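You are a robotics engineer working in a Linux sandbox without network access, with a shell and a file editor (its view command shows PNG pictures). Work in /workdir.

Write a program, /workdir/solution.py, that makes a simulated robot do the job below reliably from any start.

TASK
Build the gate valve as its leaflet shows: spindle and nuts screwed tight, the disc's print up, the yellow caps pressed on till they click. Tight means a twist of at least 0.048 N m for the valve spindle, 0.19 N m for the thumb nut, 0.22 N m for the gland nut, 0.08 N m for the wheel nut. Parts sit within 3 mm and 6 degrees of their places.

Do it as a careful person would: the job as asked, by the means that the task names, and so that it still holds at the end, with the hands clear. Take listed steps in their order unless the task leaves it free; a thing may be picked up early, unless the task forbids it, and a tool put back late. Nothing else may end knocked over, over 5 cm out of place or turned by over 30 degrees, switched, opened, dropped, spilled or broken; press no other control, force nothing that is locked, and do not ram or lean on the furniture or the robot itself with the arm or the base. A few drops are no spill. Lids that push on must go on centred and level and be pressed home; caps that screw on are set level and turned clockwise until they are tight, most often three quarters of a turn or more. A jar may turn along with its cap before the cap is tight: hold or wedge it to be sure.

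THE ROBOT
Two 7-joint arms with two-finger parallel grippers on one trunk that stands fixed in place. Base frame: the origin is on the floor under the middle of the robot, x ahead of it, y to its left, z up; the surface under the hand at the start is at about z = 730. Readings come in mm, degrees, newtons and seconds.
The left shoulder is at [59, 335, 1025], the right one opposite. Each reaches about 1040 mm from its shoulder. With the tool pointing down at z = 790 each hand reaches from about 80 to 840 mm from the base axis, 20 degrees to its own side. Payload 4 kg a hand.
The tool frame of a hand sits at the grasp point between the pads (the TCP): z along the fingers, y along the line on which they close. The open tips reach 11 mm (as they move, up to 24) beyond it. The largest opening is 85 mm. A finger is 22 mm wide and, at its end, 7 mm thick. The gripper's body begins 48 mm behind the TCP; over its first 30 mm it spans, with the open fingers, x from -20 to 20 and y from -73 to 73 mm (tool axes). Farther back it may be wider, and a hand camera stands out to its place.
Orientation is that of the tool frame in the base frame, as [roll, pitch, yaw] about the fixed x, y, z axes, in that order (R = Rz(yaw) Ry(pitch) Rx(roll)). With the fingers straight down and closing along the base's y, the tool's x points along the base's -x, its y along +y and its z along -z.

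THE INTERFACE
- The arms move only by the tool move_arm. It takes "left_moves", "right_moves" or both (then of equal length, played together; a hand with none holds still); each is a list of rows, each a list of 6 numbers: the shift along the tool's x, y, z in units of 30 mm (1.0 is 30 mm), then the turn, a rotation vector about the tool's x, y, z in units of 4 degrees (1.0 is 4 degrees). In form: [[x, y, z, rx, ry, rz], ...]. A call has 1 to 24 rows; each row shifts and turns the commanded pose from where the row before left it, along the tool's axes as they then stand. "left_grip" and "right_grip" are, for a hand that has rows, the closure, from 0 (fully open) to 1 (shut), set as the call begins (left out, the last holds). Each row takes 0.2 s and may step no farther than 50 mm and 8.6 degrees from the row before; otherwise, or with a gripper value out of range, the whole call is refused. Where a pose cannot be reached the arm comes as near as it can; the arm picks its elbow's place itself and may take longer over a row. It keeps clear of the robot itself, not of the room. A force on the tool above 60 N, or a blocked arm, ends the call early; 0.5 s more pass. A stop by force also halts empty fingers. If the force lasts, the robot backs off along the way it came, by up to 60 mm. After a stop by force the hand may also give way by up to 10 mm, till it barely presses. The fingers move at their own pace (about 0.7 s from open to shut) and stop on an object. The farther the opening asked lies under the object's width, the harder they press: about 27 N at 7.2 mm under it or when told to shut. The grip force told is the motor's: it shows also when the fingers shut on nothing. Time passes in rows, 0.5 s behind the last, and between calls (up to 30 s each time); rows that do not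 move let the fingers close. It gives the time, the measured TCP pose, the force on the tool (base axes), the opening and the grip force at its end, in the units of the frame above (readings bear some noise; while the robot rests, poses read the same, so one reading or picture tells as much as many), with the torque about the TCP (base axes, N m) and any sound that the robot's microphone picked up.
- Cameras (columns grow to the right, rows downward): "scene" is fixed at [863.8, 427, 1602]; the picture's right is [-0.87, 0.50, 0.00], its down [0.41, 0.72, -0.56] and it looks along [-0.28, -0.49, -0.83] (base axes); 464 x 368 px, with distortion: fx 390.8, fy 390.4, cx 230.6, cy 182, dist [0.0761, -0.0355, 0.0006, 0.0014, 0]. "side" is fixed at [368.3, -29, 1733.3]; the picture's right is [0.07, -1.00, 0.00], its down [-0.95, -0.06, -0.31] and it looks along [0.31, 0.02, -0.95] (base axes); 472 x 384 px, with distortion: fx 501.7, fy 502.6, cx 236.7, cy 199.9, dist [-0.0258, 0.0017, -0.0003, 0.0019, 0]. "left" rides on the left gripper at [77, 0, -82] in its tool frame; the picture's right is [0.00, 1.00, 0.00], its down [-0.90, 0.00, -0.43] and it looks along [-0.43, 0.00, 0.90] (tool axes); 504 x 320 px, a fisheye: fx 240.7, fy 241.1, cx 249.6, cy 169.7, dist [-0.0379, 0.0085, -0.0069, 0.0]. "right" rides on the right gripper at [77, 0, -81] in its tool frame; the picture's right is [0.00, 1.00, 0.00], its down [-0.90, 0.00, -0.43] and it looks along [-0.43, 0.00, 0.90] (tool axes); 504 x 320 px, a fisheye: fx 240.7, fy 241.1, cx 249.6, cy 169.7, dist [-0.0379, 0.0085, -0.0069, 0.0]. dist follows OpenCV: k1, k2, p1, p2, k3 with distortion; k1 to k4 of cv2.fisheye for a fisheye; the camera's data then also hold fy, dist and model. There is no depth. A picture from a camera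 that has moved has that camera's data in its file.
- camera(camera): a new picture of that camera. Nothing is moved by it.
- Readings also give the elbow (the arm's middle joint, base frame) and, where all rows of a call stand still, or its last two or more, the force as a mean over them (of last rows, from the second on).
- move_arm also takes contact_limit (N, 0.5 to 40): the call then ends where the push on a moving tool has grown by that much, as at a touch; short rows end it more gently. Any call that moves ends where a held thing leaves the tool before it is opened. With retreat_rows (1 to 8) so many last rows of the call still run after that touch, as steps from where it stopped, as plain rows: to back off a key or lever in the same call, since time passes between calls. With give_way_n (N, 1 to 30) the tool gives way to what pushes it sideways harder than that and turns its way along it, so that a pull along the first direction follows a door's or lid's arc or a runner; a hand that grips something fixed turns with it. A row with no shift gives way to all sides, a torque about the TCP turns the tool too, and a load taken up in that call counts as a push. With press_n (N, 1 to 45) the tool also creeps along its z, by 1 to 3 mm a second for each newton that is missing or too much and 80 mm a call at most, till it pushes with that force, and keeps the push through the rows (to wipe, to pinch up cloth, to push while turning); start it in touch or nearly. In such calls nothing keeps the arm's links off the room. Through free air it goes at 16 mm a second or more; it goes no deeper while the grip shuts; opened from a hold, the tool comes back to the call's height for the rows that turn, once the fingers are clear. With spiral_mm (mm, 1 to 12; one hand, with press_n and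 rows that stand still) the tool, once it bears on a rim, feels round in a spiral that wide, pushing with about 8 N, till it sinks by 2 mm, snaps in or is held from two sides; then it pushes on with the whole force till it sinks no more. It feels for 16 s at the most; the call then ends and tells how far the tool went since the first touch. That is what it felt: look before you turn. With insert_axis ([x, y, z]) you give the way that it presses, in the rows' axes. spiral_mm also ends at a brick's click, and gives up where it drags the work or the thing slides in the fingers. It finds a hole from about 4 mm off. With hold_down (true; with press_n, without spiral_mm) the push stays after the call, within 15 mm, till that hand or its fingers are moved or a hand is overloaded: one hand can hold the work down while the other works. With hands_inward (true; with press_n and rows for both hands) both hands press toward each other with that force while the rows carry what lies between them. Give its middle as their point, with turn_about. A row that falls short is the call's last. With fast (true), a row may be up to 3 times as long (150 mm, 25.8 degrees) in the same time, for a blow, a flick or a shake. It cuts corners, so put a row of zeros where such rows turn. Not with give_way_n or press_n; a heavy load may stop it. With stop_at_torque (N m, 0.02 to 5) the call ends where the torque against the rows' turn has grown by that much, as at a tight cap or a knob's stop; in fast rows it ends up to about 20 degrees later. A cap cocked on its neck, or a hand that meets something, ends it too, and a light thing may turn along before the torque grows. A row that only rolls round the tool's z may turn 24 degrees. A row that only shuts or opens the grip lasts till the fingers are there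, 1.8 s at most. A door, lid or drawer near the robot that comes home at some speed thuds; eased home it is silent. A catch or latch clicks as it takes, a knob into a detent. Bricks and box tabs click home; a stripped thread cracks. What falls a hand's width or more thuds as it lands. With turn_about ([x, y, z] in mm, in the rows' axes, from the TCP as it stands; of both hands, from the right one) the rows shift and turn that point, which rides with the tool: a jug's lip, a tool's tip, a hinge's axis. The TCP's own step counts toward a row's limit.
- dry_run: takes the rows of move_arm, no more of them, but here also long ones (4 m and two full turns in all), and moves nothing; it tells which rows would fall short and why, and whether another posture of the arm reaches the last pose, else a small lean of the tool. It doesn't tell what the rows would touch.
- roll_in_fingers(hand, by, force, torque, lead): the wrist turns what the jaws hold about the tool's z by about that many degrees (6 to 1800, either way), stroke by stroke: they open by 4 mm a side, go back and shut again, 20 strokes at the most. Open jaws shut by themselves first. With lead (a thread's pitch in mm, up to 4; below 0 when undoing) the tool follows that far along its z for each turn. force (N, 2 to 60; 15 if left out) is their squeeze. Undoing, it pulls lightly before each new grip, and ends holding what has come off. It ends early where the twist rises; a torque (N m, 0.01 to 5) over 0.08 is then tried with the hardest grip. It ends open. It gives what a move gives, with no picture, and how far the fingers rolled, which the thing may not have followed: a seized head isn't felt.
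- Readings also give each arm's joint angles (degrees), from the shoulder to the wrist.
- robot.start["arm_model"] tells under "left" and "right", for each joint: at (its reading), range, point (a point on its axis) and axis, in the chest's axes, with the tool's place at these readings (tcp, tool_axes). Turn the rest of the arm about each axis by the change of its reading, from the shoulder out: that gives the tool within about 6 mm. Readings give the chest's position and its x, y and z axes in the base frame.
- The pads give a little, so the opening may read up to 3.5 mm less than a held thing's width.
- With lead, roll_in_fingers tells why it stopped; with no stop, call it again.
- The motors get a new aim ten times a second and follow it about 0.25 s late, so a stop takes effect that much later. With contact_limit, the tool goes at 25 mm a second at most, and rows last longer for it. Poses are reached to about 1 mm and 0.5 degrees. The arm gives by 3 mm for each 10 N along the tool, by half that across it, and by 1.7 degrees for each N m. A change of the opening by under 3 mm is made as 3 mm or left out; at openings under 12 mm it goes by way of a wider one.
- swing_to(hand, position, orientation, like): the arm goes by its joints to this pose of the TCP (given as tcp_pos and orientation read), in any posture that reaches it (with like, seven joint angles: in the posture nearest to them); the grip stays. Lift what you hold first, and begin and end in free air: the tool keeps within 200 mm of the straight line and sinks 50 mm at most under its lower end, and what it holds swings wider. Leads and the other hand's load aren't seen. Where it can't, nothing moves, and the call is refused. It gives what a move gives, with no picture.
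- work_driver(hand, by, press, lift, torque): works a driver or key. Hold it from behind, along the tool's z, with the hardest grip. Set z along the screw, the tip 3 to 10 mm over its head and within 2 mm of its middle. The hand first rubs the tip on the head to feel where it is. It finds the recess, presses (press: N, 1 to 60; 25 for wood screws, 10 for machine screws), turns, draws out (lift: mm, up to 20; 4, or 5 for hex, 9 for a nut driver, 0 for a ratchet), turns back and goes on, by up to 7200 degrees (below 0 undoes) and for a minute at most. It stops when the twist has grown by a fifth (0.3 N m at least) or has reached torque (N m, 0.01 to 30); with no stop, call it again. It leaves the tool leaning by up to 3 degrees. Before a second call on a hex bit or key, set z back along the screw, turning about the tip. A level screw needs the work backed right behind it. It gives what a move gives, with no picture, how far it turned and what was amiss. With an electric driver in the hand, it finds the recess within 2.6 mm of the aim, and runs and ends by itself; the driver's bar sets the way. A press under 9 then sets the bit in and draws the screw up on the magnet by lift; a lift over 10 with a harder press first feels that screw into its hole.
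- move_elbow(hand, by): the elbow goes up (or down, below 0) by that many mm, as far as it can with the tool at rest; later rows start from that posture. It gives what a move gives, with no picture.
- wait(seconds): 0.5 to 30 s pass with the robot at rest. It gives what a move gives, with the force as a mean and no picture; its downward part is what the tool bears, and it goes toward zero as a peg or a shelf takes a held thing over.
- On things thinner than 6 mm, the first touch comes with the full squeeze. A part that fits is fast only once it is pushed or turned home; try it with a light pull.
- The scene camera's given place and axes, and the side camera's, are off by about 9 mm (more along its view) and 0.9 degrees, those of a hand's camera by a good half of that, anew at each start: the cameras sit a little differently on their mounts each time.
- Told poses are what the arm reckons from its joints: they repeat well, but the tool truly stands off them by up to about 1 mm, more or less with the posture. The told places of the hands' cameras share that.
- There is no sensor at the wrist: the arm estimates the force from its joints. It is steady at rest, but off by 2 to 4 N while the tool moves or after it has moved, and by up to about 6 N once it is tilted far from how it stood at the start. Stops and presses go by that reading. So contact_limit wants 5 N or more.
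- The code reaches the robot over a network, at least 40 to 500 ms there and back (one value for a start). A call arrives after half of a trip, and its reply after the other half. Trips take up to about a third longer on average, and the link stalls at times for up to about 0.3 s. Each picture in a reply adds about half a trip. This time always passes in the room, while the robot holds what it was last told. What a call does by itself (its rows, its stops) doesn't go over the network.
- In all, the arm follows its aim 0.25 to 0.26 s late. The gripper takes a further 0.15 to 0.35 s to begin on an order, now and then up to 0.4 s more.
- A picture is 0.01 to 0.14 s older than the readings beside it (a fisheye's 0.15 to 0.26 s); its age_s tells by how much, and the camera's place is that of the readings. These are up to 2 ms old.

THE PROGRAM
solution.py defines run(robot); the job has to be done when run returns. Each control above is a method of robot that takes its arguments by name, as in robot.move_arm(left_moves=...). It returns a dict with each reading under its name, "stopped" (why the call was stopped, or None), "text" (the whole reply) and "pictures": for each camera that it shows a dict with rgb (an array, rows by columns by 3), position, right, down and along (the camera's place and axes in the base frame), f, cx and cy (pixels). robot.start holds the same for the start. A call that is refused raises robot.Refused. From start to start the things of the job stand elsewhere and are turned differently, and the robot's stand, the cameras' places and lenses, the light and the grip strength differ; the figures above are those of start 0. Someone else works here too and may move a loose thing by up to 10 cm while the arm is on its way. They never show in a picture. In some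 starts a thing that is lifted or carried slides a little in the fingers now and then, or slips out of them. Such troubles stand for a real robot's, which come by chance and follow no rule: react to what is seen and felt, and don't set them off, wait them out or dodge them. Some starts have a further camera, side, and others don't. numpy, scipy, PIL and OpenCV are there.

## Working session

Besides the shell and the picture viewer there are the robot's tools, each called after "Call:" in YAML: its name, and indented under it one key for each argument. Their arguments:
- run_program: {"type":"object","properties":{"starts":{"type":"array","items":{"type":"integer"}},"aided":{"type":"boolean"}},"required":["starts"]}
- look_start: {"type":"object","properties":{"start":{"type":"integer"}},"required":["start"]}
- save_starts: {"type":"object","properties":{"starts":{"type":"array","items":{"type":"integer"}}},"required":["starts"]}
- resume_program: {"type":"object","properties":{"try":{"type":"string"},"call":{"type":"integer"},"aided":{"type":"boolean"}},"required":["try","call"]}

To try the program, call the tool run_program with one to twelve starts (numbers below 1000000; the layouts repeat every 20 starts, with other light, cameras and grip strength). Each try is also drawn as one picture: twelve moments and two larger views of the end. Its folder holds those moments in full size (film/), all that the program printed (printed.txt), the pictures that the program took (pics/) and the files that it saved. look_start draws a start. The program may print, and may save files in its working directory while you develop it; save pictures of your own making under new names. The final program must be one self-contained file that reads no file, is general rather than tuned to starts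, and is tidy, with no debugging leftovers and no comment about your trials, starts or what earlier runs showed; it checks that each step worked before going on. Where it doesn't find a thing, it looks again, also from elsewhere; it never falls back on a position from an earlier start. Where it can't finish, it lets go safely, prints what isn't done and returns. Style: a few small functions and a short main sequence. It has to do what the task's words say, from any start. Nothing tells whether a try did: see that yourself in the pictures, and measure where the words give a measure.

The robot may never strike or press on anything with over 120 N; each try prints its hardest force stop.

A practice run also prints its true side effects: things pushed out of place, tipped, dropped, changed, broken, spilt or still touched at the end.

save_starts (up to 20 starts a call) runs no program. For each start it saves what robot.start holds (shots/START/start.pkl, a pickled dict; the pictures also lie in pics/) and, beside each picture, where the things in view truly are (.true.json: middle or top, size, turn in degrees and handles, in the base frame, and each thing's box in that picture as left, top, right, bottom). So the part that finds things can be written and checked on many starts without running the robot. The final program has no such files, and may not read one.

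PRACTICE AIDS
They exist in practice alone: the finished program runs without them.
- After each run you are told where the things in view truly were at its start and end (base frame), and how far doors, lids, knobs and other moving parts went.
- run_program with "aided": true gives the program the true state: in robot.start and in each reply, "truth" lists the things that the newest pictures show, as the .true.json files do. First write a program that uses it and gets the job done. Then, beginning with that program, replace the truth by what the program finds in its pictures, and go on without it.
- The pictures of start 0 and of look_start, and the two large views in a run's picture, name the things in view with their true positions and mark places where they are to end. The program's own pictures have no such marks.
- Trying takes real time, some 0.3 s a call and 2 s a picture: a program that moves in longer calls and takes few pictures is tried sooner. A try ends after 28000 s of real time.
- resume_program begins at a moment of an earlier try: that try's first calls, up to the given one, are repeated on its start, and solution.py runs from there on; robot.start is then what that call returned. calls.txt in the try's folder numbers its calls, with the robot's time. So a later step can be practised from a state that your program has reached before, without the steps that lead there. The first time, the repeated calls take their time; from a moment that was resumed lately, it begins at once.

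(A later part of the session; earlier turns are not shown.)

```bash
cd /workdir; cat src/d_arm.py src/e_find.py
```

```text
# ---------------------------------------------------------------- moving

POSTURE = [30, 35, 10, 90, 0, 20, 0]          # joint angles with the elbow up and the wrist unwound
STILL = [[0.0] * 6]
CRUISE = 985.0                                # a height well over the finished valve
CORNER = 6.7                                  # how far the pads' lowest corner is under the pinch point


def pinch_at(width):
    """The point between the pads, in the tool frame, that holds a part."""
    return np.array([-6.0, 0.0, finger_tip(width) - 4.6])


class Arm:
    """One arm, steered by a point of its tool, with its camera and what it has measured in its own readings."""

    def __init__(self, robot, side, parts):
        self.robot, self.side, self.sign = robot, side, 1 if side == 'left' else -1
        self.read(robot.start)
        self.aim = self.tcp, self.axes
        self.point, self.load, self.parked = pinch_at(20), None, False
        self.parts, self.mount, self.tray, self.valve = parts, np.zeros(6), None, None
        self.camera_places = []
        self.note_camera(robot.start['pictures'][side])

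    def read(self, reply):
        self.reply = reply
        self.tcp, self.opening = np.array(reply[self.side + '_tcp_pos']), reply[self.side + '_gripper_width']
        self.axes = Rotation.from_euler('xyz', reply[self.side + '_orientation'], degrees=True).as_matrix()

    @property
    def at(self):
        return self.tcp + self.axes @ self.point

    @property
    def heading(self):
        return np.degrees(np.arctan2(self.axes[0, 1], -self.axes[1, 1]))

    def on_valve(self, y, z):
        return np.r_[(self.valve[:3] + rz(self.valve[3]) @ [0, y, 0])[:2], z, self.valve[3]]

    def rows_to(self, goal, axes=None, pace=45.0, turn_pace=8.4):
        """The rows that take the point straight to the goal, at so many mm and degrees a row."""
        tcp, begin = self.aim
        start, goal = tcp + begin @ self.point, np.array(goal[:3], float)
        turn = np.zeros(3) if axes is None else Rotation.from_matrix(begin.T @ axes).as_rotvec(degrees=True)
        count = int(np.ceil(max(np.linalg.norm(goal - start) / pace, np.linalg.norm(turn) / turn_pace, 1)))
        rows = []
        for share in np.arange(1, count + 1) / count:
            axes = begin @ Rotation.from_rotvec(turn * share, degrees=True).as_matrix()
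            tcp = start + (goal - start) * share - axes @ self.point
            rows.append([*((tcp - self.aim[0]) @ self.aim[1] / 30).tolist(), *(turn / count / 4).tolist()])
            self.aim = tcp, axes
        return rows

    def play(self, rows, opening=None, **how):
        """Plays rows. Tells if a touch ended them."""
        if opening is not None:
            how[self.side + '_grip'] = float(np.clip(1 - opening / 85, 0, 1))
        self.parked, self.heard = False, ''
        for first in range(0, len(rows), 24):
            self.read(self.robot.move_arm(**{self.side + '_moves': rows[first:first + 24]}, **how))
            self.heard += self.reply['text'].partition('heard:')[2]
            if self.reply['stopped']:
                way = self.aim[1] @ rows[-1][:3]
                if 'contact_limit' in how and way.any():        # the aim stays on the rows' line
                    self.aim = self.aim[0] + way * (way @ (self.tcp - self.aim[0])) / (way @ way), self.aim[1]
                else:
                    self.settle(1.0)
                break
        self.check(may_stop='contact_limit' in how)
        return bool(self.reply['stopped'])

    def settle(self, trust=0.4):
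        """Moves the reckoned aim toward the measured pose."""
        tcp, axes = self.aim
        trust = 1.0 if np.linalg.norm(self.tcp - tcp) > 2.5 else trust
        off = Rotation.from_matrix(self.axes @ axes.T).as_rotvec()
        self.aim = tcp + trust * (self.tcp - tcp), Rotation.from_rotvec(trust * off).as_matrix() @ axes

    def check(self, may_stop=False):
        if self.load and self.opening < 2:
            lost, self.load = self.load, None
            lost.fell_at = self.at
            raise Slipped(f'the {lost.name} slipped out of the fingers')
        if self.reply['stopped'] and not may_stop:
            raise Trouble(f'the {self.side} arm was stopped')

    def move(self, goal, heading=None, pace=45.0, **how):
        return self.play(self.rows_to(goal, None if heading is None else attitude(heading), pace), **how)

    def trim(self, goal, heading=None):
        """Takes out the error that a free move to this goal has left."""
        self.settle(0.6)
        self.move(goal, heading)

    def grip(self, opening):
        if opening > self.opening:
            self.load = None
        self.play(STILL, opening)

    def lower(self, goal, pace=2.0, contact=9):
        """Goes down to the goal, or till something holds the hand up. Gives the height reached."""
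        before = np.inf
        while self.move(goal, pace=pace, contact_limit=contact) and self.at[2] < before - 1:
            before, pace = self.at[2], min(pace, 2.0)
        return self.at[2]

    def swing(self, goal, axes):
        """Goes through free air by the joints, which keeps the wrist from winding up."""
        tcp = np.array(goal, float) - axes @ self.point
        angles = Rotation.from_matrix(axes).as_euler('xyz', degrees=True)
        try:
            self.read(self.robot.swing_to(hand=self.side, position=tcp.tolist(), orientation=angles.tolist(), like=POSTURE))
        except self.robot.Refused:
            self.play(self.rows_to(goal, axes))
            return
        self.aim = (self.tcp, self.axes) if self.reply['stopped'] else (tcp, axes)
        self.check()

    def cross(self, goal, axes, height):
        rows = self.rows_to([*self.at[:2], height]) if self.at[2] < height - 10 else []
        self.play(rows + self.rows_to([*goal[:2], height], axes))
        self.settle()

    def travel(self, goal, heading, opening=None):
        """Goes up, across over everything, and down to the goal."""
        self.cross(goal, attitude(heading), CRUISE)
        self.swing([*goal[:2], CRUISE], attitude(heading))
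        self.play(self.rows_to(goal) + STILL, opening)
        self.settle()

    def park(self):
        if not self.parked:
            self.travel([520, self.sign * 340, CRUISE], 0)
            self.parked = True

    def note_camera(self, picture):
        """Keeps the median of the camera's told place in the tool frame: its position and its axes."""
        told = [picture['position'] - self.tcp] + [picture[k] for k in ('right', 'down', 'along')]
        self.camera_places.append(np.array(told) @ self.axes)
        place = np.median(self.camera_places, axis=0)
        self.camera_in_tool = place[0], place[1:]

    def look(self):
        picture = self.robot.camera(camera=self.side)['pictures'][self.side]
        self.note_camera(picture)
        return View(picture, self.camera_in_tool, self.opening, self.mount)

    def look_at(self, target, height, heading, lean):
        """A picture with the fingers at that height and the target clear of them."""
        axes = attitude(heading, lean)
        position, camera_axes = self.camera_in_tool
        sight, lens = axes @ (camera_axes[2] - 0.15 * camera_axes[1]), axes @ (position - self.point)
        goal = np.array(target[:3]) - lens + sight * (height + lens[2] - target[2]) / sight[2]
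        self.cross(goal, axes, max(height, SPINDLE_TOP + 21))
        self.play(self.rows_to(goal) + STILL)
        return self.look()


# ---------------------------------------------------------------- finding things

def tray_outline(arm):
    flat = [p for p in arm.parts if p.slot and p.height < 30 and (p.pose is not None or arm.tray is None)]
    return np.vstack([TRAY_RIMS[arm.side]] + [placed(p.outline, (*p.slot, 0)) for p in flat])


def on_tray(arm, part):
    return arm.tray + [*rz(arm.tray[3]) @ part.slot, 0]


def calibrate(arm, views, tray, valve):
    """Fits the camera's error on its mount, the tray and the valve to all views at once. Tells if they agree."""
    rim = tray_outline(arm)

    def poses(x):
        return tray + [x[6], x[7], 0, x[8]], valve + [x[9], x[10], 0, x[11]]

    def scene(x):
        both = np.vstack([placed(outline, pose) for outline, pose in zip((rim, BODY), poses(x))])
        for view in views:
            view.remount(x[:6])
        return [(view, both) for view in views]

    best = adjust(scene, np.r_[arm.mount, np.zeros(6)], (12, 8, 5, 3, 2, 1.5, 1.5))
    if min(view.support(outline, least=40) for view, outline in scene(best)) < 0.5:
        return False
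    arm.mount, (arm.tray, arm.valve) = best[:6], poses(best)
    return True


def survey(arm):
    """Finds this side's tray and the valve."""
    side = arm.sign
    arm.grip(50)
    for shift in (0, 40, -40):
        middle = (660 + shift, side * 265, TRAY_TOP, 0)
        views = [arm.look_at(middle, 980, shift / 2, 30)]
        tray = search(views[0], tray_outline(arm), middle, 150, 60)[0]
        views += [arm.look_at(tray, 895, side * 55, 25), arm.look_at(tray, 895, -side * 75, 35)]
        views.append(arm.look_at((740 + shift / 2, -20, TABLE + 40), 895, -side * 80, 45))
        views.append(arm.look_at((740 + shift / 2, -20, TABLE + 40), 895, side * 15, 30))
        valve = search(views[-1], BODY, (740, -20, TABLE, 0), 80, 15)[0]
        if calibrate(arm, views, tray, valve):
            for part in arm.parts:
                part.pose = on_tray(arm, part) if part.slot else None
            return
    raise Trouble(f'the {arm.side} camera did not find its tray and the valve')


def floor_under(arm, pose):
    """The height of what a loose part stands on there: the tray or the table."""
    on_it = abs((pose - arm.tray)[:3] @ rz(arm.tray[3]))[:2] < TRAY_RIMS[arm.side][:, :2].max(0)
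    return TRAY_TOP if on_it.all() else TABLE


def find(arm, part, ruled_out):
    """Looks for a part where it fell or was last seen, then all over this arm's side."""
    taken = ruled_out + [p.pose for p in arm.parts if p is not part and p.pose is not None]
    taken += [on_tray(arm, p) for p in arm.parts if p.slot and p.slot[2] > 0]
    spots = [place[:2] for place in (part.fell_at, part.pose) if place is not None]
    spots += [(600, arm.sign * 75 - 20), arm.tray[:2], (810, arm.sign * 130 - 20), (620, arm.sign * 400)]
    arm.grip(60)
    found = []
    for k, (x, y) in enumerate(spots):
        near_valve = np.hypot(x - arm.valve[0], y - arm.valve[1]) < 110
        view = arm.look_at((x, y, TABLE), 945 if near_valve else 885, arm.sign * (10 if k % 2 else -20), 25)
        found += [(support, pose) for z in (TABLE, TRAY_TOP)
                  for pose, support in candidates(view, part.outline, (x, y, z, 0), 130, part.swing, 10)
                  if floor_under(arm, pose) == z and all(np.linalg.norm((pose - other)[:2]) > 10 for other in taken)
                  and (abs(pose - arm.valve)[:2] > (50, 130)).any()]
        support, pose = max(found, key=lambda result: result[0], default=(0, None))
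        if support > (0.8 if k + 1 < len(spots) else 0.55):
            return pose
    raise Trouble(f'the {part.name} was not found')


def square_yaw(view, pose):
    """Of the handwheel's three like yaws, the one along which the sides of its square hole lie."""
    def redder_at_sides(yaw):
        points = placed(arc(4.6, 9, start=-22.5, end=337.5, count=8), [*pose[:3], yaw])
        red, green, _ = view.sample(view.project(points[:, :3])[None])[0].T
        return (red - green)[::2].mean() - (red - green)[1::2].mean()
    return max(pose[3] + np.array([0, 60, 120]), key=redder_at_sides)
```

```bash
cd /workdir; cat src/f_skills.py
```

```text
# ---------------------------------------------------------------- handling

ASIDE = [(r * np.cos(a), r * np.sin(a), 0) for r in (1.2, 2.4, 4) for a in np.radians(range(0, 360, 60))]


def turns(*angles):
    return [(0, 0, sign * angle) for angle in angles for sign in (-1, 1)]


def grips(arm, part, headings):
    """The ways to take a part, best first: the hand's heading now, and over the valve."""
    if part.keyed:
        ways = [(wrap(part.pose[3] + h, 180, -30 * arm.sign), h) for h in headings]
        return sorted(ways, key=lambda way: abs(way[0] + 30 * arm.sign))
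    return [(-arm.sign * h, headings[0]) for h in (20, 45, -5, 70, 95)]


def room(arm, part, heading):
    """How far the open hand keeps from the other things when it takes a part at this heading."""
    things = [(p.outline, p.pose) for p in arm.parts if p is not part and p.pose is not None]
    things += [(TRAY_RIMS[arm.side], arm.tray), (BODY, arm.valve), (arc(12, SPINDLE_TOP - TABLE), arm.valve)]
    points = np.vstack([placed(*thing)[:, :3] for thing in things])
    ahead, aside, up = ((points - part.pose[:3] - (part.grip - CORNER) * UP) @ rz(heading)).T
    gaps = [abs(aside) - part.width / 2 - 15 - 0.3 * up, (0.8 * abs(ahead) - up) / 1.3, ahead - 40]
    return min(np.max(gaps, axis=0).min(), 5)


def approach(arm, part, headings):
    """Brings the open hand over a part and sees it from close by. Gives the heading for the valve."""
    ruled_out, lost = [], part.pose is None
    for attempt in range(5):
        if lost:
            part.pose = find(arm, part, ruled_out)
        heading, _ = max(grips(arm, part, headings), key=lambda way: room(arm, part, way[0]))
        if room(arm, part, heading) < -8:
            raise Trouble(f'the hand has no room at the {part.name}')
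        hover = part.pose[:3] + UP * max(part.height + 16, 36)
        arm.travel(hover + 45 * UP, heading, part.width + 13)
        arm.lower(hover, 5, 15)
        view = arm.look()
        pose, support = search(view, part.outline, part.pose, 7, min(part.swing, 10))
        if support > 0.68:
            part.pose = np.r_[pose[:3], square_yaw(view, pose) if part.name == 'handwheel' else pose[3]]
            return max(grips(arm, part, headings), key=lambda way: room(arm, part, way[0]))
        ruled_out += [part.pose] * lost
        lost = True
    raise Trouble(f'the {part.name} was not seen from close by')


def fetch(arm, part, headings):
    """Takes a part and steers by its foot from then on. Gives the heading for the valve."""
    arm.point = pinch_at(part.width)
    heading, later = approach(arm, part, headings)
    grip = part.pose[:3] + UP * max(part.grip, floor_under(arm, part.pose) + CORNER + 0.3 - part.pose[2])
    arm.move([*grip[:2], arm.at[2]], heading)
    arm.lower(grip + 5 * UP, 4, 12)
    if arm.lower(grip) > grip[2] + 3:
        raise Trouble(f'the fingers did not get down to the {part.name}')
    arm.grip(0)
    if abs(arm.opening - part.width) > 2:
        raise Trouble(f'the fingers missed the {part.name}')
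    arm.point, arm.load = (part.pose[:3] - arm.tcp) @ arm.axes * [1, 0, 1], part
    arm.move(arm.at + UP * (14 if part.height < 70 else 36), pace=4)
    return later


def see_in_hand(arm, part, heading):
    """Measures where the load sits in the fingers. Gives the heading that squares it to the valve."""
    if abs(arm.opening - part.width) > 2.2:
        raise Trouble(f'the {part.name} has slid in the fingers')
    if part.name == 'spindle':
        return heading
    view, long = arm.look(), part.swing == 90
    lowest = part.outline[part.outline[:, 2] < part.outline[:, 2].min() + 5]
    expected = np.r_[view.tcp + view.tool_axes @ arm.point, arm.heading - heading]
    pose, support = fit([view], lowest, expected, 'xy', (3, 2, 1.5))
    if long or support < 0.6:
        pose, support = search(view, lowest, expected, 9, 12 * long)
    if long:
        pose, support = fit([view], lowest, pose, 'xyzw', (5, 3, 2, 1.5))
    if support < 0.6:
        return heading
    arm.point = (pose[:3] - view.tcp) @ view.tool_axes
    return heading - (pose - expected)[3]


def feel_down(arm, way, heading, probes):
    """Lowers the load along a way: the gates where it has to find its way in, then its rest.
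    Where it catches, it is eased and tried a little aside or turned."""
    def at(z, shift):
        return [np.interp(z, way[::-1, 2], way[::-1, k]) + shift[k] for k in (0, 1)] + [z]

    def ease_in(z):
        for probe in probes:
            arm.move(at(z + 2.5, probe), heading + probe[2])
            arm.trim(at(z + 2.5, probe), heading + probe[2])
            if arm.lower(at(z - 4.5, probe), 1) < z - 3:
                return probe
        raise Trouble(f'the {arm.load.name} does not go on')

    def descend(goal, pace, slack=2.0):
        nonlocal heading, shift
        while (z := arm.lower(at(goal, shift), pace)) > goal + slack:
            shift = ease_in(z)
            heading += shift[2]

    arm.move(at(way[0, 2] + 3, (0, 0)), heading)
    for gate in way[:-1, 2]:
        shift = (0, 0)
        if arm.at[2] > gate + 5:
            descend(gate + 3, 3)
        arm.trim(at(gate + 3, shift), heading)
        descend(gate - 5, 1)
    drop = way[-2, 2] - way[-1, 2]
    with suppress(Slipped):                   # from here it can only fall into its place
        descend(way[-1, 2] - 2, 3 if drop > 25 else 1.5, 2 + min(drop / 2, 5))


def put_back(arm):
    """Frees the hand, setting what it holds down where it came from."""
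    part = arm.load
    if part:
        heading = grips(arm, part, [arm.heading])[0][0]
        arm.move([*arm.at[:2], max(arm.at[2], SPINDLE_TOP + 10)], pace=5)
        arm.travel(part.pose[:3] + 40 * UP, heading)
        arm.lower(part.pose[:3] - UP)
    arm.grip(min(max(arm.opening, 10) + 12, 85))
    arm.point = pinch_at(arm.opening)
    arm.move([*arm.at[:2], CRUISE])


def touch(arm, at, heading, gap=13, force=9):
    """Sets the fingertips down on a face, either side of the rod through it. Gives the height where they stop."""
    arm.point = np.array([-11, 0, finger_tip(gap)])
    arm.move(at[:3] + 12 * UP, heading)
    arm.trim(at[:3] + 12 * UP, heading)
    arm.grip(gap)
    height = arm.lower(at[:3] - UP * (1 + force / 4), 1, force)
    arm.move(arm.at + 12 * UP)
    return height


def right_spindle(arm):
    """Stands the spindle upright, which may lean while the bonnet is off, by pinching it from two sides."""
    centre = arm.on_valve(0, 897)
    arm.point = pinch_at(10)
    arm.travel(centre, -90, 45)
    for heading in (-90, 0):
        arm.move(centre, heading)
        arm.grip(0)
        if abs(arm.opening - 10) > 2.5:
            raise Trouble('the spindle is not felt in its place')
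        arm.grip(36)


def stroke(arm, part, centre, sweep, sink=0.0, slow=False):
    """Grips a part, turns it clockwise about its upright axis, lets go and turns back."""
    pause, below = STILL * (4 if slow else 2), centre - sink * UP
    closing = arm.rows_to(centre, attitude(sweep[0])) + pause
    arm.play(closing + arm.rows_to(below, attitude(sweep[1]), turn_pace=2.5 if slow else 15), 0, fast=not slow)
    held = abs(arm.opening - part.width) < 2.5
    arm.play(pause + arm.rows_to(below, attitude(sweep[0]), turn_pace=21.5) + STILL, part.width + 9, fast=True)
    arm.settle(0.7)
    if not held:
        raise Trouble(f'the fingers lost the {part.name}')
```

```bash
cd /workdir; cat src/g_steps.py
```

```text
# ---------------------------------------------------------------- the steps

@dataclass
class Step:
    """A part's way onto the valve, in heights of its foot: it finds its way in at each of its `gates`, is lowered
    to `rest` and ends at `seat`."""
    side: str
    name: str
    fasten: callable
    y: float                                  # along the valve, from the spindle
    gates: tuple
    rest: float
    seat: float
    headings: tuple                           # of the hand
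    guide: tuple = None                       # the outline and the height of what shows its place; else a stud's end
    thread: tuple = None                      # pitch, turning hand, its headings from and to, slow strokes


def take_aim(arm, step, heading):
    """Looks down on a part's place, with the hand as it will hold it. Gives its way."""
    for above in (10, 30):
        arm.travel(arm.on_valve(step.y, max(step.gates[-1], STUD_TOP) + above), heading, 45)
        view = arm.look()
        if step.guide:
            outline, foot = step.guide
            centre, support = search(view, outline, arm.on_valve(step.y, foot), 4, 30 * (outline is WHEEL))
        else:
            centre, contrast = bright_spot(view, arm.on_valve(step.y, STUD_TOP), 3.0, 4)
            support = contrast / 40
        if support > 0.4:
            break
    else:
        raise Trouble(f'the place for the {step.name} is not as it should be')
    way = np.array([[*centre[:2], z] for z in (*step.gates, step.rest)])
    if step.gates[0] == SPINDLE_TOP:
        if step.gates[-1] < SPINDLE_TOP:
            arm.play(arm.rows_to(way[0] + 10 * UP) + STILL)
            view = arm.look()
        tip, contrast = bright_spot(view, way[0], 1.9, 2.5 if step.seat > STUD_TOP else 8)
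        if contrast > 30:
            way[way[:, 2] > 890, :2] = tip[:2]
    return way


def put_on(arm, part, step):
    """Fetches a part and lowers it to its rest, still held. Gives the place of its axis."""
    if part.name in ('thrust washer', 'bonnet'):
        right_spindle(arm)
    arm.point = pinch_at(part.width)
    ways = {heading: take_aim(arm, step, heading) for heading in step.headings}
    heading = fetch(arm, part, step.headings)
    way = ways[heading]
    if part.name == 'wedge':                  # it leans in its tray, and so in the fingers
        way[:, 0] -= 2.3, 0.5
    heading += arm.valve[3] * part.keyed
    arm.cross(way[0] - (35, 0, 0), attitude(heading), CRUISE)
    heading = see_in_hand(arm, part, heading)
    arm.travel(way[0] + 8 * UP, heading)
    probes = turns(2, 4) * part.keyed + ASIDE + turns(*range(7, 47, 3)) * (part.name == 'handwheel')
    feel_down(arm, way, heading, probes)
    part.pose = None
    return arm.valve if part.name == 'spindle' else way[-1]


def let_go(arm, part):
    arm.grip(part.width + 12)
    arm.point = pinch_at(part.width)


def check_seat(arm, part, step):
    """Sees from above that a part lies on its seat."""
    seat = arm.on_valve(step.y, step.seat)
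    for above, aside in ((12, 0), (40, -20)):
        height = max(step.gates[0], step.seat + part.height, STUD_TOP) + above
        arm.play(arm.rows_to([*arm.at[:2], height]) + arm.rows_to([seat[0] + aside, seat[1], height]))
        if search(arm.look(), part.outline, seat, 3, min(part.swing, 30))[1] > 0.35:
            return
    raise Trouble(f'the {part.name} is not seen on its seat')


def lay(arms, part, step, axis):
    let_go(arms[step.side], part)
    check_seat(arms[step.side], part, step)


def pack(arms, part, step, axis):
    """Lets a ring drop into the bonnet's neck, and pushes it in if it has stuck at the rim."""
    arm = arms[step.side]
    let_go(arm, part)
    if all(touch(arm, np.r_[axis[:2], NECK_TOP], heading, force=12) > NECK_TOP + 3 for heading in (-27, -90, 0, -60)):
        raise Trouble(f'the {part.name} sticks out of the neck')


def snap(arms, part, step, axis):
    """Presses a cap on till it clicks."""
    arm = arms[step.side]
    clicked = False
    for _ in range(5):
        arm.move(np.r_[axis[:2], (arm.aim[0] + arm.aim[1] @ arm.point)[2] - 3], pace=0.5)
        if clicked := bool(arm.heard):
            break
    let_go(arm, part)
    top = touch(arm, np.r_[axis[:2], step.seat + part.height], arm.heading, 0, 9 if clicked else 25)
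    if not clicked and top > step.seat + part.height + 1:
        print(f'the {part.name} did not click')
    arm.grip(30)
    arm.point = pinch_at(part.width)
    check_seat(arm, part, step)


def screw(arms, part, step, axis):
    """Turns a part down its thread, feels that it is down, and tightens it till the pads slip."""
    arm = arms[step.side]
    pitch, side, sweep, slow = step.thread
    if side == step.side:
        arm.move(arm.at - 0.3 * UP, sweep[1])
    let_go(arm, part)
    if side != step.side:
        arm.park()
        arm = arms[side]
        arm.point = pinch_at(part.width)
        axis = take_aim(arm, replace(step, guide=(part.outline, step.rest)), np.mean(sweep))[-1]
        arm.grip(part.width + 9)
    foot, sink = step.rest, pitch * (sweep[0] - sweep[1]) / 360
    face = step.seat + (28 if part.name == 'spindle' else part.height)
    for _ in range(3):
        arm.move([*axis[:2], arm.at[2]], sweep[0])
        arm.move([*axis[:2], foot + part.grip], pace=10)
        arm.trim([*axis[:2], foot + part.grip], sweep[0])
        for _ in range(int((foot - step.seat + pitch) / sink) + 1):
            stroke(arm, part, np.r_[axis[:2], foot + part.grip], sweep, min(sink, foot - step.seat))
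            foot = max(foot - sink, step.seat)
        foot += touch(arm, np.r_[axis[:2], face], np.mean(sweep)) - face
        arm.grip(part.width + 9)
        arm.point = pinch_at(part.width)
        if foot < step.seat + 1.5:
            break
    else:
        raise Trouble(f'the {part.name} does not go down its thread')
    centre = np.r_[axis[:2], step.seat + part.grip]
    arm.move([*axis[:2], max(arm.at[2], centre[2])], sweep[0])
    arm.move(centre, pace=10)
    arm.trim(centre, sweep[0])
    for _ in range(slow):
        stroke(arm, part, centre, sweep, slow=True)


ON_STUD, ON_SPINDLE = (STUD_TOP,), (SPINDLE_TOP,)
LEAFLET = [
    Step('left', 'wedge', lay, 0, (807,), 750, 750, (-27,), (BODY, TABLE)),
    Step('left', 'spindle', screw, 0, (824,), 814, 806, (0,), (WEDGE, 750), (2.0, 'left', (25, -80), 1)),
    Step('left', 'gasket', lay, 0, ON_STUD, 838, 807.5, (-90,), (BODY, TABLE)),
    Step('left', 'thrust washer', lay, 0, ON_SPINDLE, 860, 834, (-27,), (GASKET, 807.5)),
    Step('left', 'bonnet', lay, 0, (SPINDLE_TOP, 897.5, STUD_TOP), 810.5, 810.5, (-27,), (GASKET, 807.5)),
    Step('right', 'washer 1', lay, 54, ON_STUD, 830, 820, (-18,)),
    Step('right', 'washer 2', lay, -54, ON_STUD, 830, 820, (45,)),
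    Step('right', 'thumb nut 1', screw, 54, ON_STUD, 829.5, 822, (-18,), None, (1.25, 'left', (-8, -93), 5)),
    Step('right', 'thumb nut 2', screw, -54, ON_STUD, 829.5, 822, (90,), None, (1.25, 'right', (90, 8), 5)),
    Step('right', 'cap 1', snap, 54, ON_STUD, 840, 838.5, (-18,)),
    Step('right', 'cap 2', snap, -54, ON_STUD, 840, 838.5, (45,)),
    *[Step('left', f'packing ring {k}', pack, 0, ON_SPINDLE, 879.5, 846 + 6 * k, (-27,), (NECK, 810.5)) for k in (1, 2, 3)],
    Step('right', 'gland', lay, 0, ON_SPINDLE, 870, 869.5, (20,), (NECK, 810.5)),
    Step('right', 'gland nut', screw, 0, ON_SPINDLE, 872.5, 866.5, (90,), (GLAND, 869.5), (1.5, 'right', (90, -15), 3)),
    Step('right', 'handwheel', lay, 0, ON_SPINDLE, 899.7, 899.7, (30, 90), (GLAND_NUT, 866.5)),
    Step('right', 'disc', lay, 0, ON_SPINDLE, 915.5, 909, (20,), (WHEEL, 900)),
    Step('right', 'wheel nut', screw, 0, ON_SPINDLE, 917, 911, (90,), (DISC, 909), (1.0, 'right', (90, -15), 2))]


def do(arms, step):
    """One step of the leaflet, begun afresh where it fails."""
    arm = arms[step.side]
    part = next(p for p in arm.parts if p.name == step.name)
    for other in arms.values():
        if other is not arm:
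            other.park()
    for attempts_left in reversed(range(4)):
        try:
            axis = put_on(arm, part, step)
            break
        except Trouble as trouble:
            print(f'{trouble}; trying again' if attempts_left else trouble)
            put_back(arm)
    else:
        raise Trouble(f'the {part.name} could not be put on')
    step.fasten(arms, part, step, axis)


def run(robot):
    arms = {side: Arm(robot, side, parts) for side, parts in make_kit().items()}
    to_do = list(LEAFLET)
    try:
        for side in ('right', 'left'):
            for arm in arms.values():
                arm.park()
            survey(arms[side])
        while to_do:
            do(arms, to_do[0])
            to_do.pop(0)
    except (Trouble, robot.Refused) as trouble:
        print(f'Stopped: {trouble}. Not done: {", ".join(step.name for step in to_do)}.')
    for arm in arms.values():
        if not arm.parked:
            put_back(arm)
            arm.park()
```

```bash
cd /workdir; cat tools/harness.py; ls tools; cat tools/mock.py | head -80; ls runs | tail -5
```

```text
"""runs the sources with logging; RESUME=(run dir, step index) continues from a checkpoint"""
import sys; sys.path.insert(0,'/workdir/tools')
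import dev,pickle,traceback,numpy as np,shutil,glob
GO_ON=True
def instrument(m,robot):
    out=open('trace.txt','w',buffering=1)
    def say(*a): print(f'#{robot.n} t{robot.t:.0f}',*a,file=out)
    m.print=lambda *a:(print(f'#{robot.n}',*a),say('PRINT',*a))
    dev.keep(m,robot)
    def wrap(owner,name,show):
        f=getattr(owner,name)
        def g(*a,**k):
            r=f(*a,**k)
            try: s=show(r,*a,**k)
            except Exception as e: s=f'(log error {e})'
            if s: say(name,s)
            return r
        setattr(owner,name,g)
    who=lambda:sys._getframe(3).f_code.co_name
    wrap(m,'search',lambda r,v,o,p,*a:f'{who()} v{v.n} d{r[0]-np.array(p,float)} s{r[1]:.2f}')
    wrap(m,'fit',lambda r,v,o,p,*a:f'v{v[0].n} d{r[0]-np.array(p,float)} s{r[1]:.2f}' if who()=='see_in_hand' else '')
    wrap(m,'bright_spot',lambda r,v,p,*a:f'v{v.n} d{r[0][:2]-p[:2]} c{r[1]:.0f}')
    wrap(m,'find',lambda r,a,p,*x:f'{p.name} {r}')
    wrap(m,'calibrate',lambda r,a,*x:f'{r} mount{a.mount} tray{a.tray} valve{a.valve}')
    wrap(m,'touch',lambda r,a,at,*x,**k:f'{r-at[2]:+.1f} {a.heard}')
    wrap(m,'fetch',lambda r,a,p,*x:f'{p.name} w{a.opening} h{a.heading:.0f} point{a.point} later{r}')
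    wrap(m.Arm,'lower',lambda r,a,g,*x,**k:f'{who()} z{r:.1f} ({r-g[2]:+.1f}) xy{a.at[:2]-np.array(g[:2])} F{np.array(a.reply[a.side+"_force"])}'+(' STOP' if a.reply['stopped'] else '') if who()!='approach' and (who()!='fetch' or a.reply['stopped']) else '')
    look=m.Arm.look
    def spy(arm):
        v=look(arm)
        if robot.truth: pickle.dump(robot.truth,open(f't{robot.n:04d}.pkl','wb'))
        return v
    m.Arm.look=spy
    do=m.do
    def logged(arms,step):
        k=m.LEAFLET.index(step) if step in m.LEAFLET else -1; k=ALL.index(step)
        rs=[a.robot for a in arms.values()]
        for a in arms.values(): a.robot=None; a.reply={q:v for q,v in a.reply.items() if q!='pictures'}
        pickle.dump((robot.n,arms),open(f'ck{k:02d}.pkl','wb'))
        for a in arms.values(): a.robot=robot
        say(f'==== {k} {step.name}')
        try: do(arms,step)
        except m.Trouble as e:
            if not GO_ON or k<5: raise
            m.print('FAILED',step.name,e)
            for a in arms.values():
                if not a.parked: m.put_back(a)
    ALL=list(m.LEAFLET); m.do=logged
    return say
def main(robot,resume=None,upto=None):
    m=dev.load(); robot=dev.Spy(robot); say=instrument(m,robot)
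    open('src.py','w').write(''.join(open(f).read() for f in sorted(glob.glob('/workdir/src/?_*.py'))))
    if upto is not None: m.LEAFLET=m.LEAFLET[:upto]
    try:
        if resume is None: m.run(robot)
        else:
            robot.n,arms=pickle.load(open(f'/workdir/runs/{resume[0]}/ck{resume[1]:02d}.pkl','rb'))
            for a in arms.values(): a.robot=robot
            try:
                for s in m.LEAFLET[resume[1]:]: m.do(arms,s)
            except m.Trouble as e: m.print('Stopped',e)
            for a in arms.values():
                if not a.parked: m.put_back(a); a.park()
    except Exception: traceback.print_exc(file=sys.stdout)
    print(f'end #{robot.n} t{robot.t:.0f}')
__pycache__
dev.py
ex.py
explib.py
fit.py
fk.py
geo.py
hand.py
harness.py
leaf.py
m1.py
m2.py
m3.py
m4.py
m5.py
m6.py
mock.py
mont.py
par.pkl
par2.pkl
seg.py
sh.py
t10.py
t8.py
t9.py
tip2.py
tip3.py
tips.py
tr.py
tv1.py
tv2.py
tv3.py
tv4.py
tv5.py
tv6.py
tv7.py
zoom.py
"""kinematic stand-in for the robot, to catch plain mistakes and to count the time"""
import sys; sys.path.insert(0,'/workdir/tools')
import dev,pickle,numpy as np,types
from scipy.spatial.transform import Rotation as Ro
m=dev.load() if len(sys.argv)<2 else __import__('importlib').machinery.SourceFileLoader('s',sys.argv[1]).load_module()
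S=pickle.load(open('/workdir/shots/0/start.pkl','rb'))
class Mock:
    class Refused(Exception): pass
    def __init__(s):
        s.start=S; s.t=0; s.n=0; s.p={h:np.array(S[h+'_tcp_pos']) for h in('left','right')}; s.R={h:Ro.from_euler('xyz',S[h+'_orientation'],degrees=True).as_matrix() for h in s.p}; s.w={h:85. for h in s.p}; s.width=10; s.pics=0
    def rep(s):
        s.n+=1; r={'stopped':None,'text':'heard: snap','pictures':S['pictures']}
        for h in s.p: r[h+'_tcp_pos']=s.p[h].tolist(); r[h+'_orientation']=Ro.from_matrix(s.R[h]).as_euler('xyz',degrees=True).tolist(); r[h+'_gripper_width']=s.w[h]; r[h+'_force']=[0,0,0]
        return r
    def move_arm(s,**k):
        h='left' if 'left_moves' in k else 'right'; rows=k[h+'_moves']; assert 1<=len(rows)<=24
        import json; json.dumps(k)
        for r in rows:
            d=np.array(r[:3])*30; a=np.array(r[3:])*4; assert np.linalg.norm(d)<=50*(3 if k.get('fast') else 1) and np.linalg.norm(a)<=8.6*(3 if k.get('fast') else 1),(d,a)
            s.p[h]=s.p[h]+s.R[h]@d; s.R[h]=s.R[h]@Ro.from_rotvec(a,degrees=True).as_matrix(); s.t+=max(.2,np.linalg.norm(d)/25 if 'contact_limit' in k else 0)
        s.t+=.8
        if h+'_grip' in k:
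            s.w[h]=85*(1-k[h+'_grip'])
            if s.w[h]==0: s.w[h]=10 if sys._getframe(3).f_code.co_name=='right_spindle' else s.width
        return s.rep()
    def swing_to(s,hand,position,orientation,like): s.p[hand]=np.array(position); s.R[hand]=Ro.from_euler('xyz',orientation,degrees=True).as_matrix(); s.t+=1.2; return s.rep()
    def camera(s,camera): s.pics+=1; s.t+=.4; return s.rep()
r=Mock()
def look(arm):
    r.camera(arm.side); v=m.View(S['pictures'][arm.side],arm.camera_in_tool,arm.opening,arm.mount); v.tcp,v.tool_axes=arm.tcp,arm.axes; return v
m.Arm.look=look
m.search=lambda v,o,p,*a,**k:(np.array(p,float),1.0); m.fit=lambda v,o,p,*a:(np.array(p,float),1.0); m.candidates=lambda v,o,p,*a:[(np.array(p,float),1.0)]; m.bright_spot=lambda v,p,*a:(np.array(p[:3],float),100)
def cal(arm,views,tray,valve): arm.tray,arm.valve=tray,valve; return True
m.calibrate=cal
do=m.do
def d(arms,step):
    r.width=next(p for p in arms[step.side].parts if p.name==step.name).width; t=r.t; do(arms,step); print(step.name,round(r.t-t),end='; ')
m.do=d; m.run(r); print('\n',r.t,r.n,r.pics)
037_start47
037_start48
037_start49
037_start50
037_start51
```

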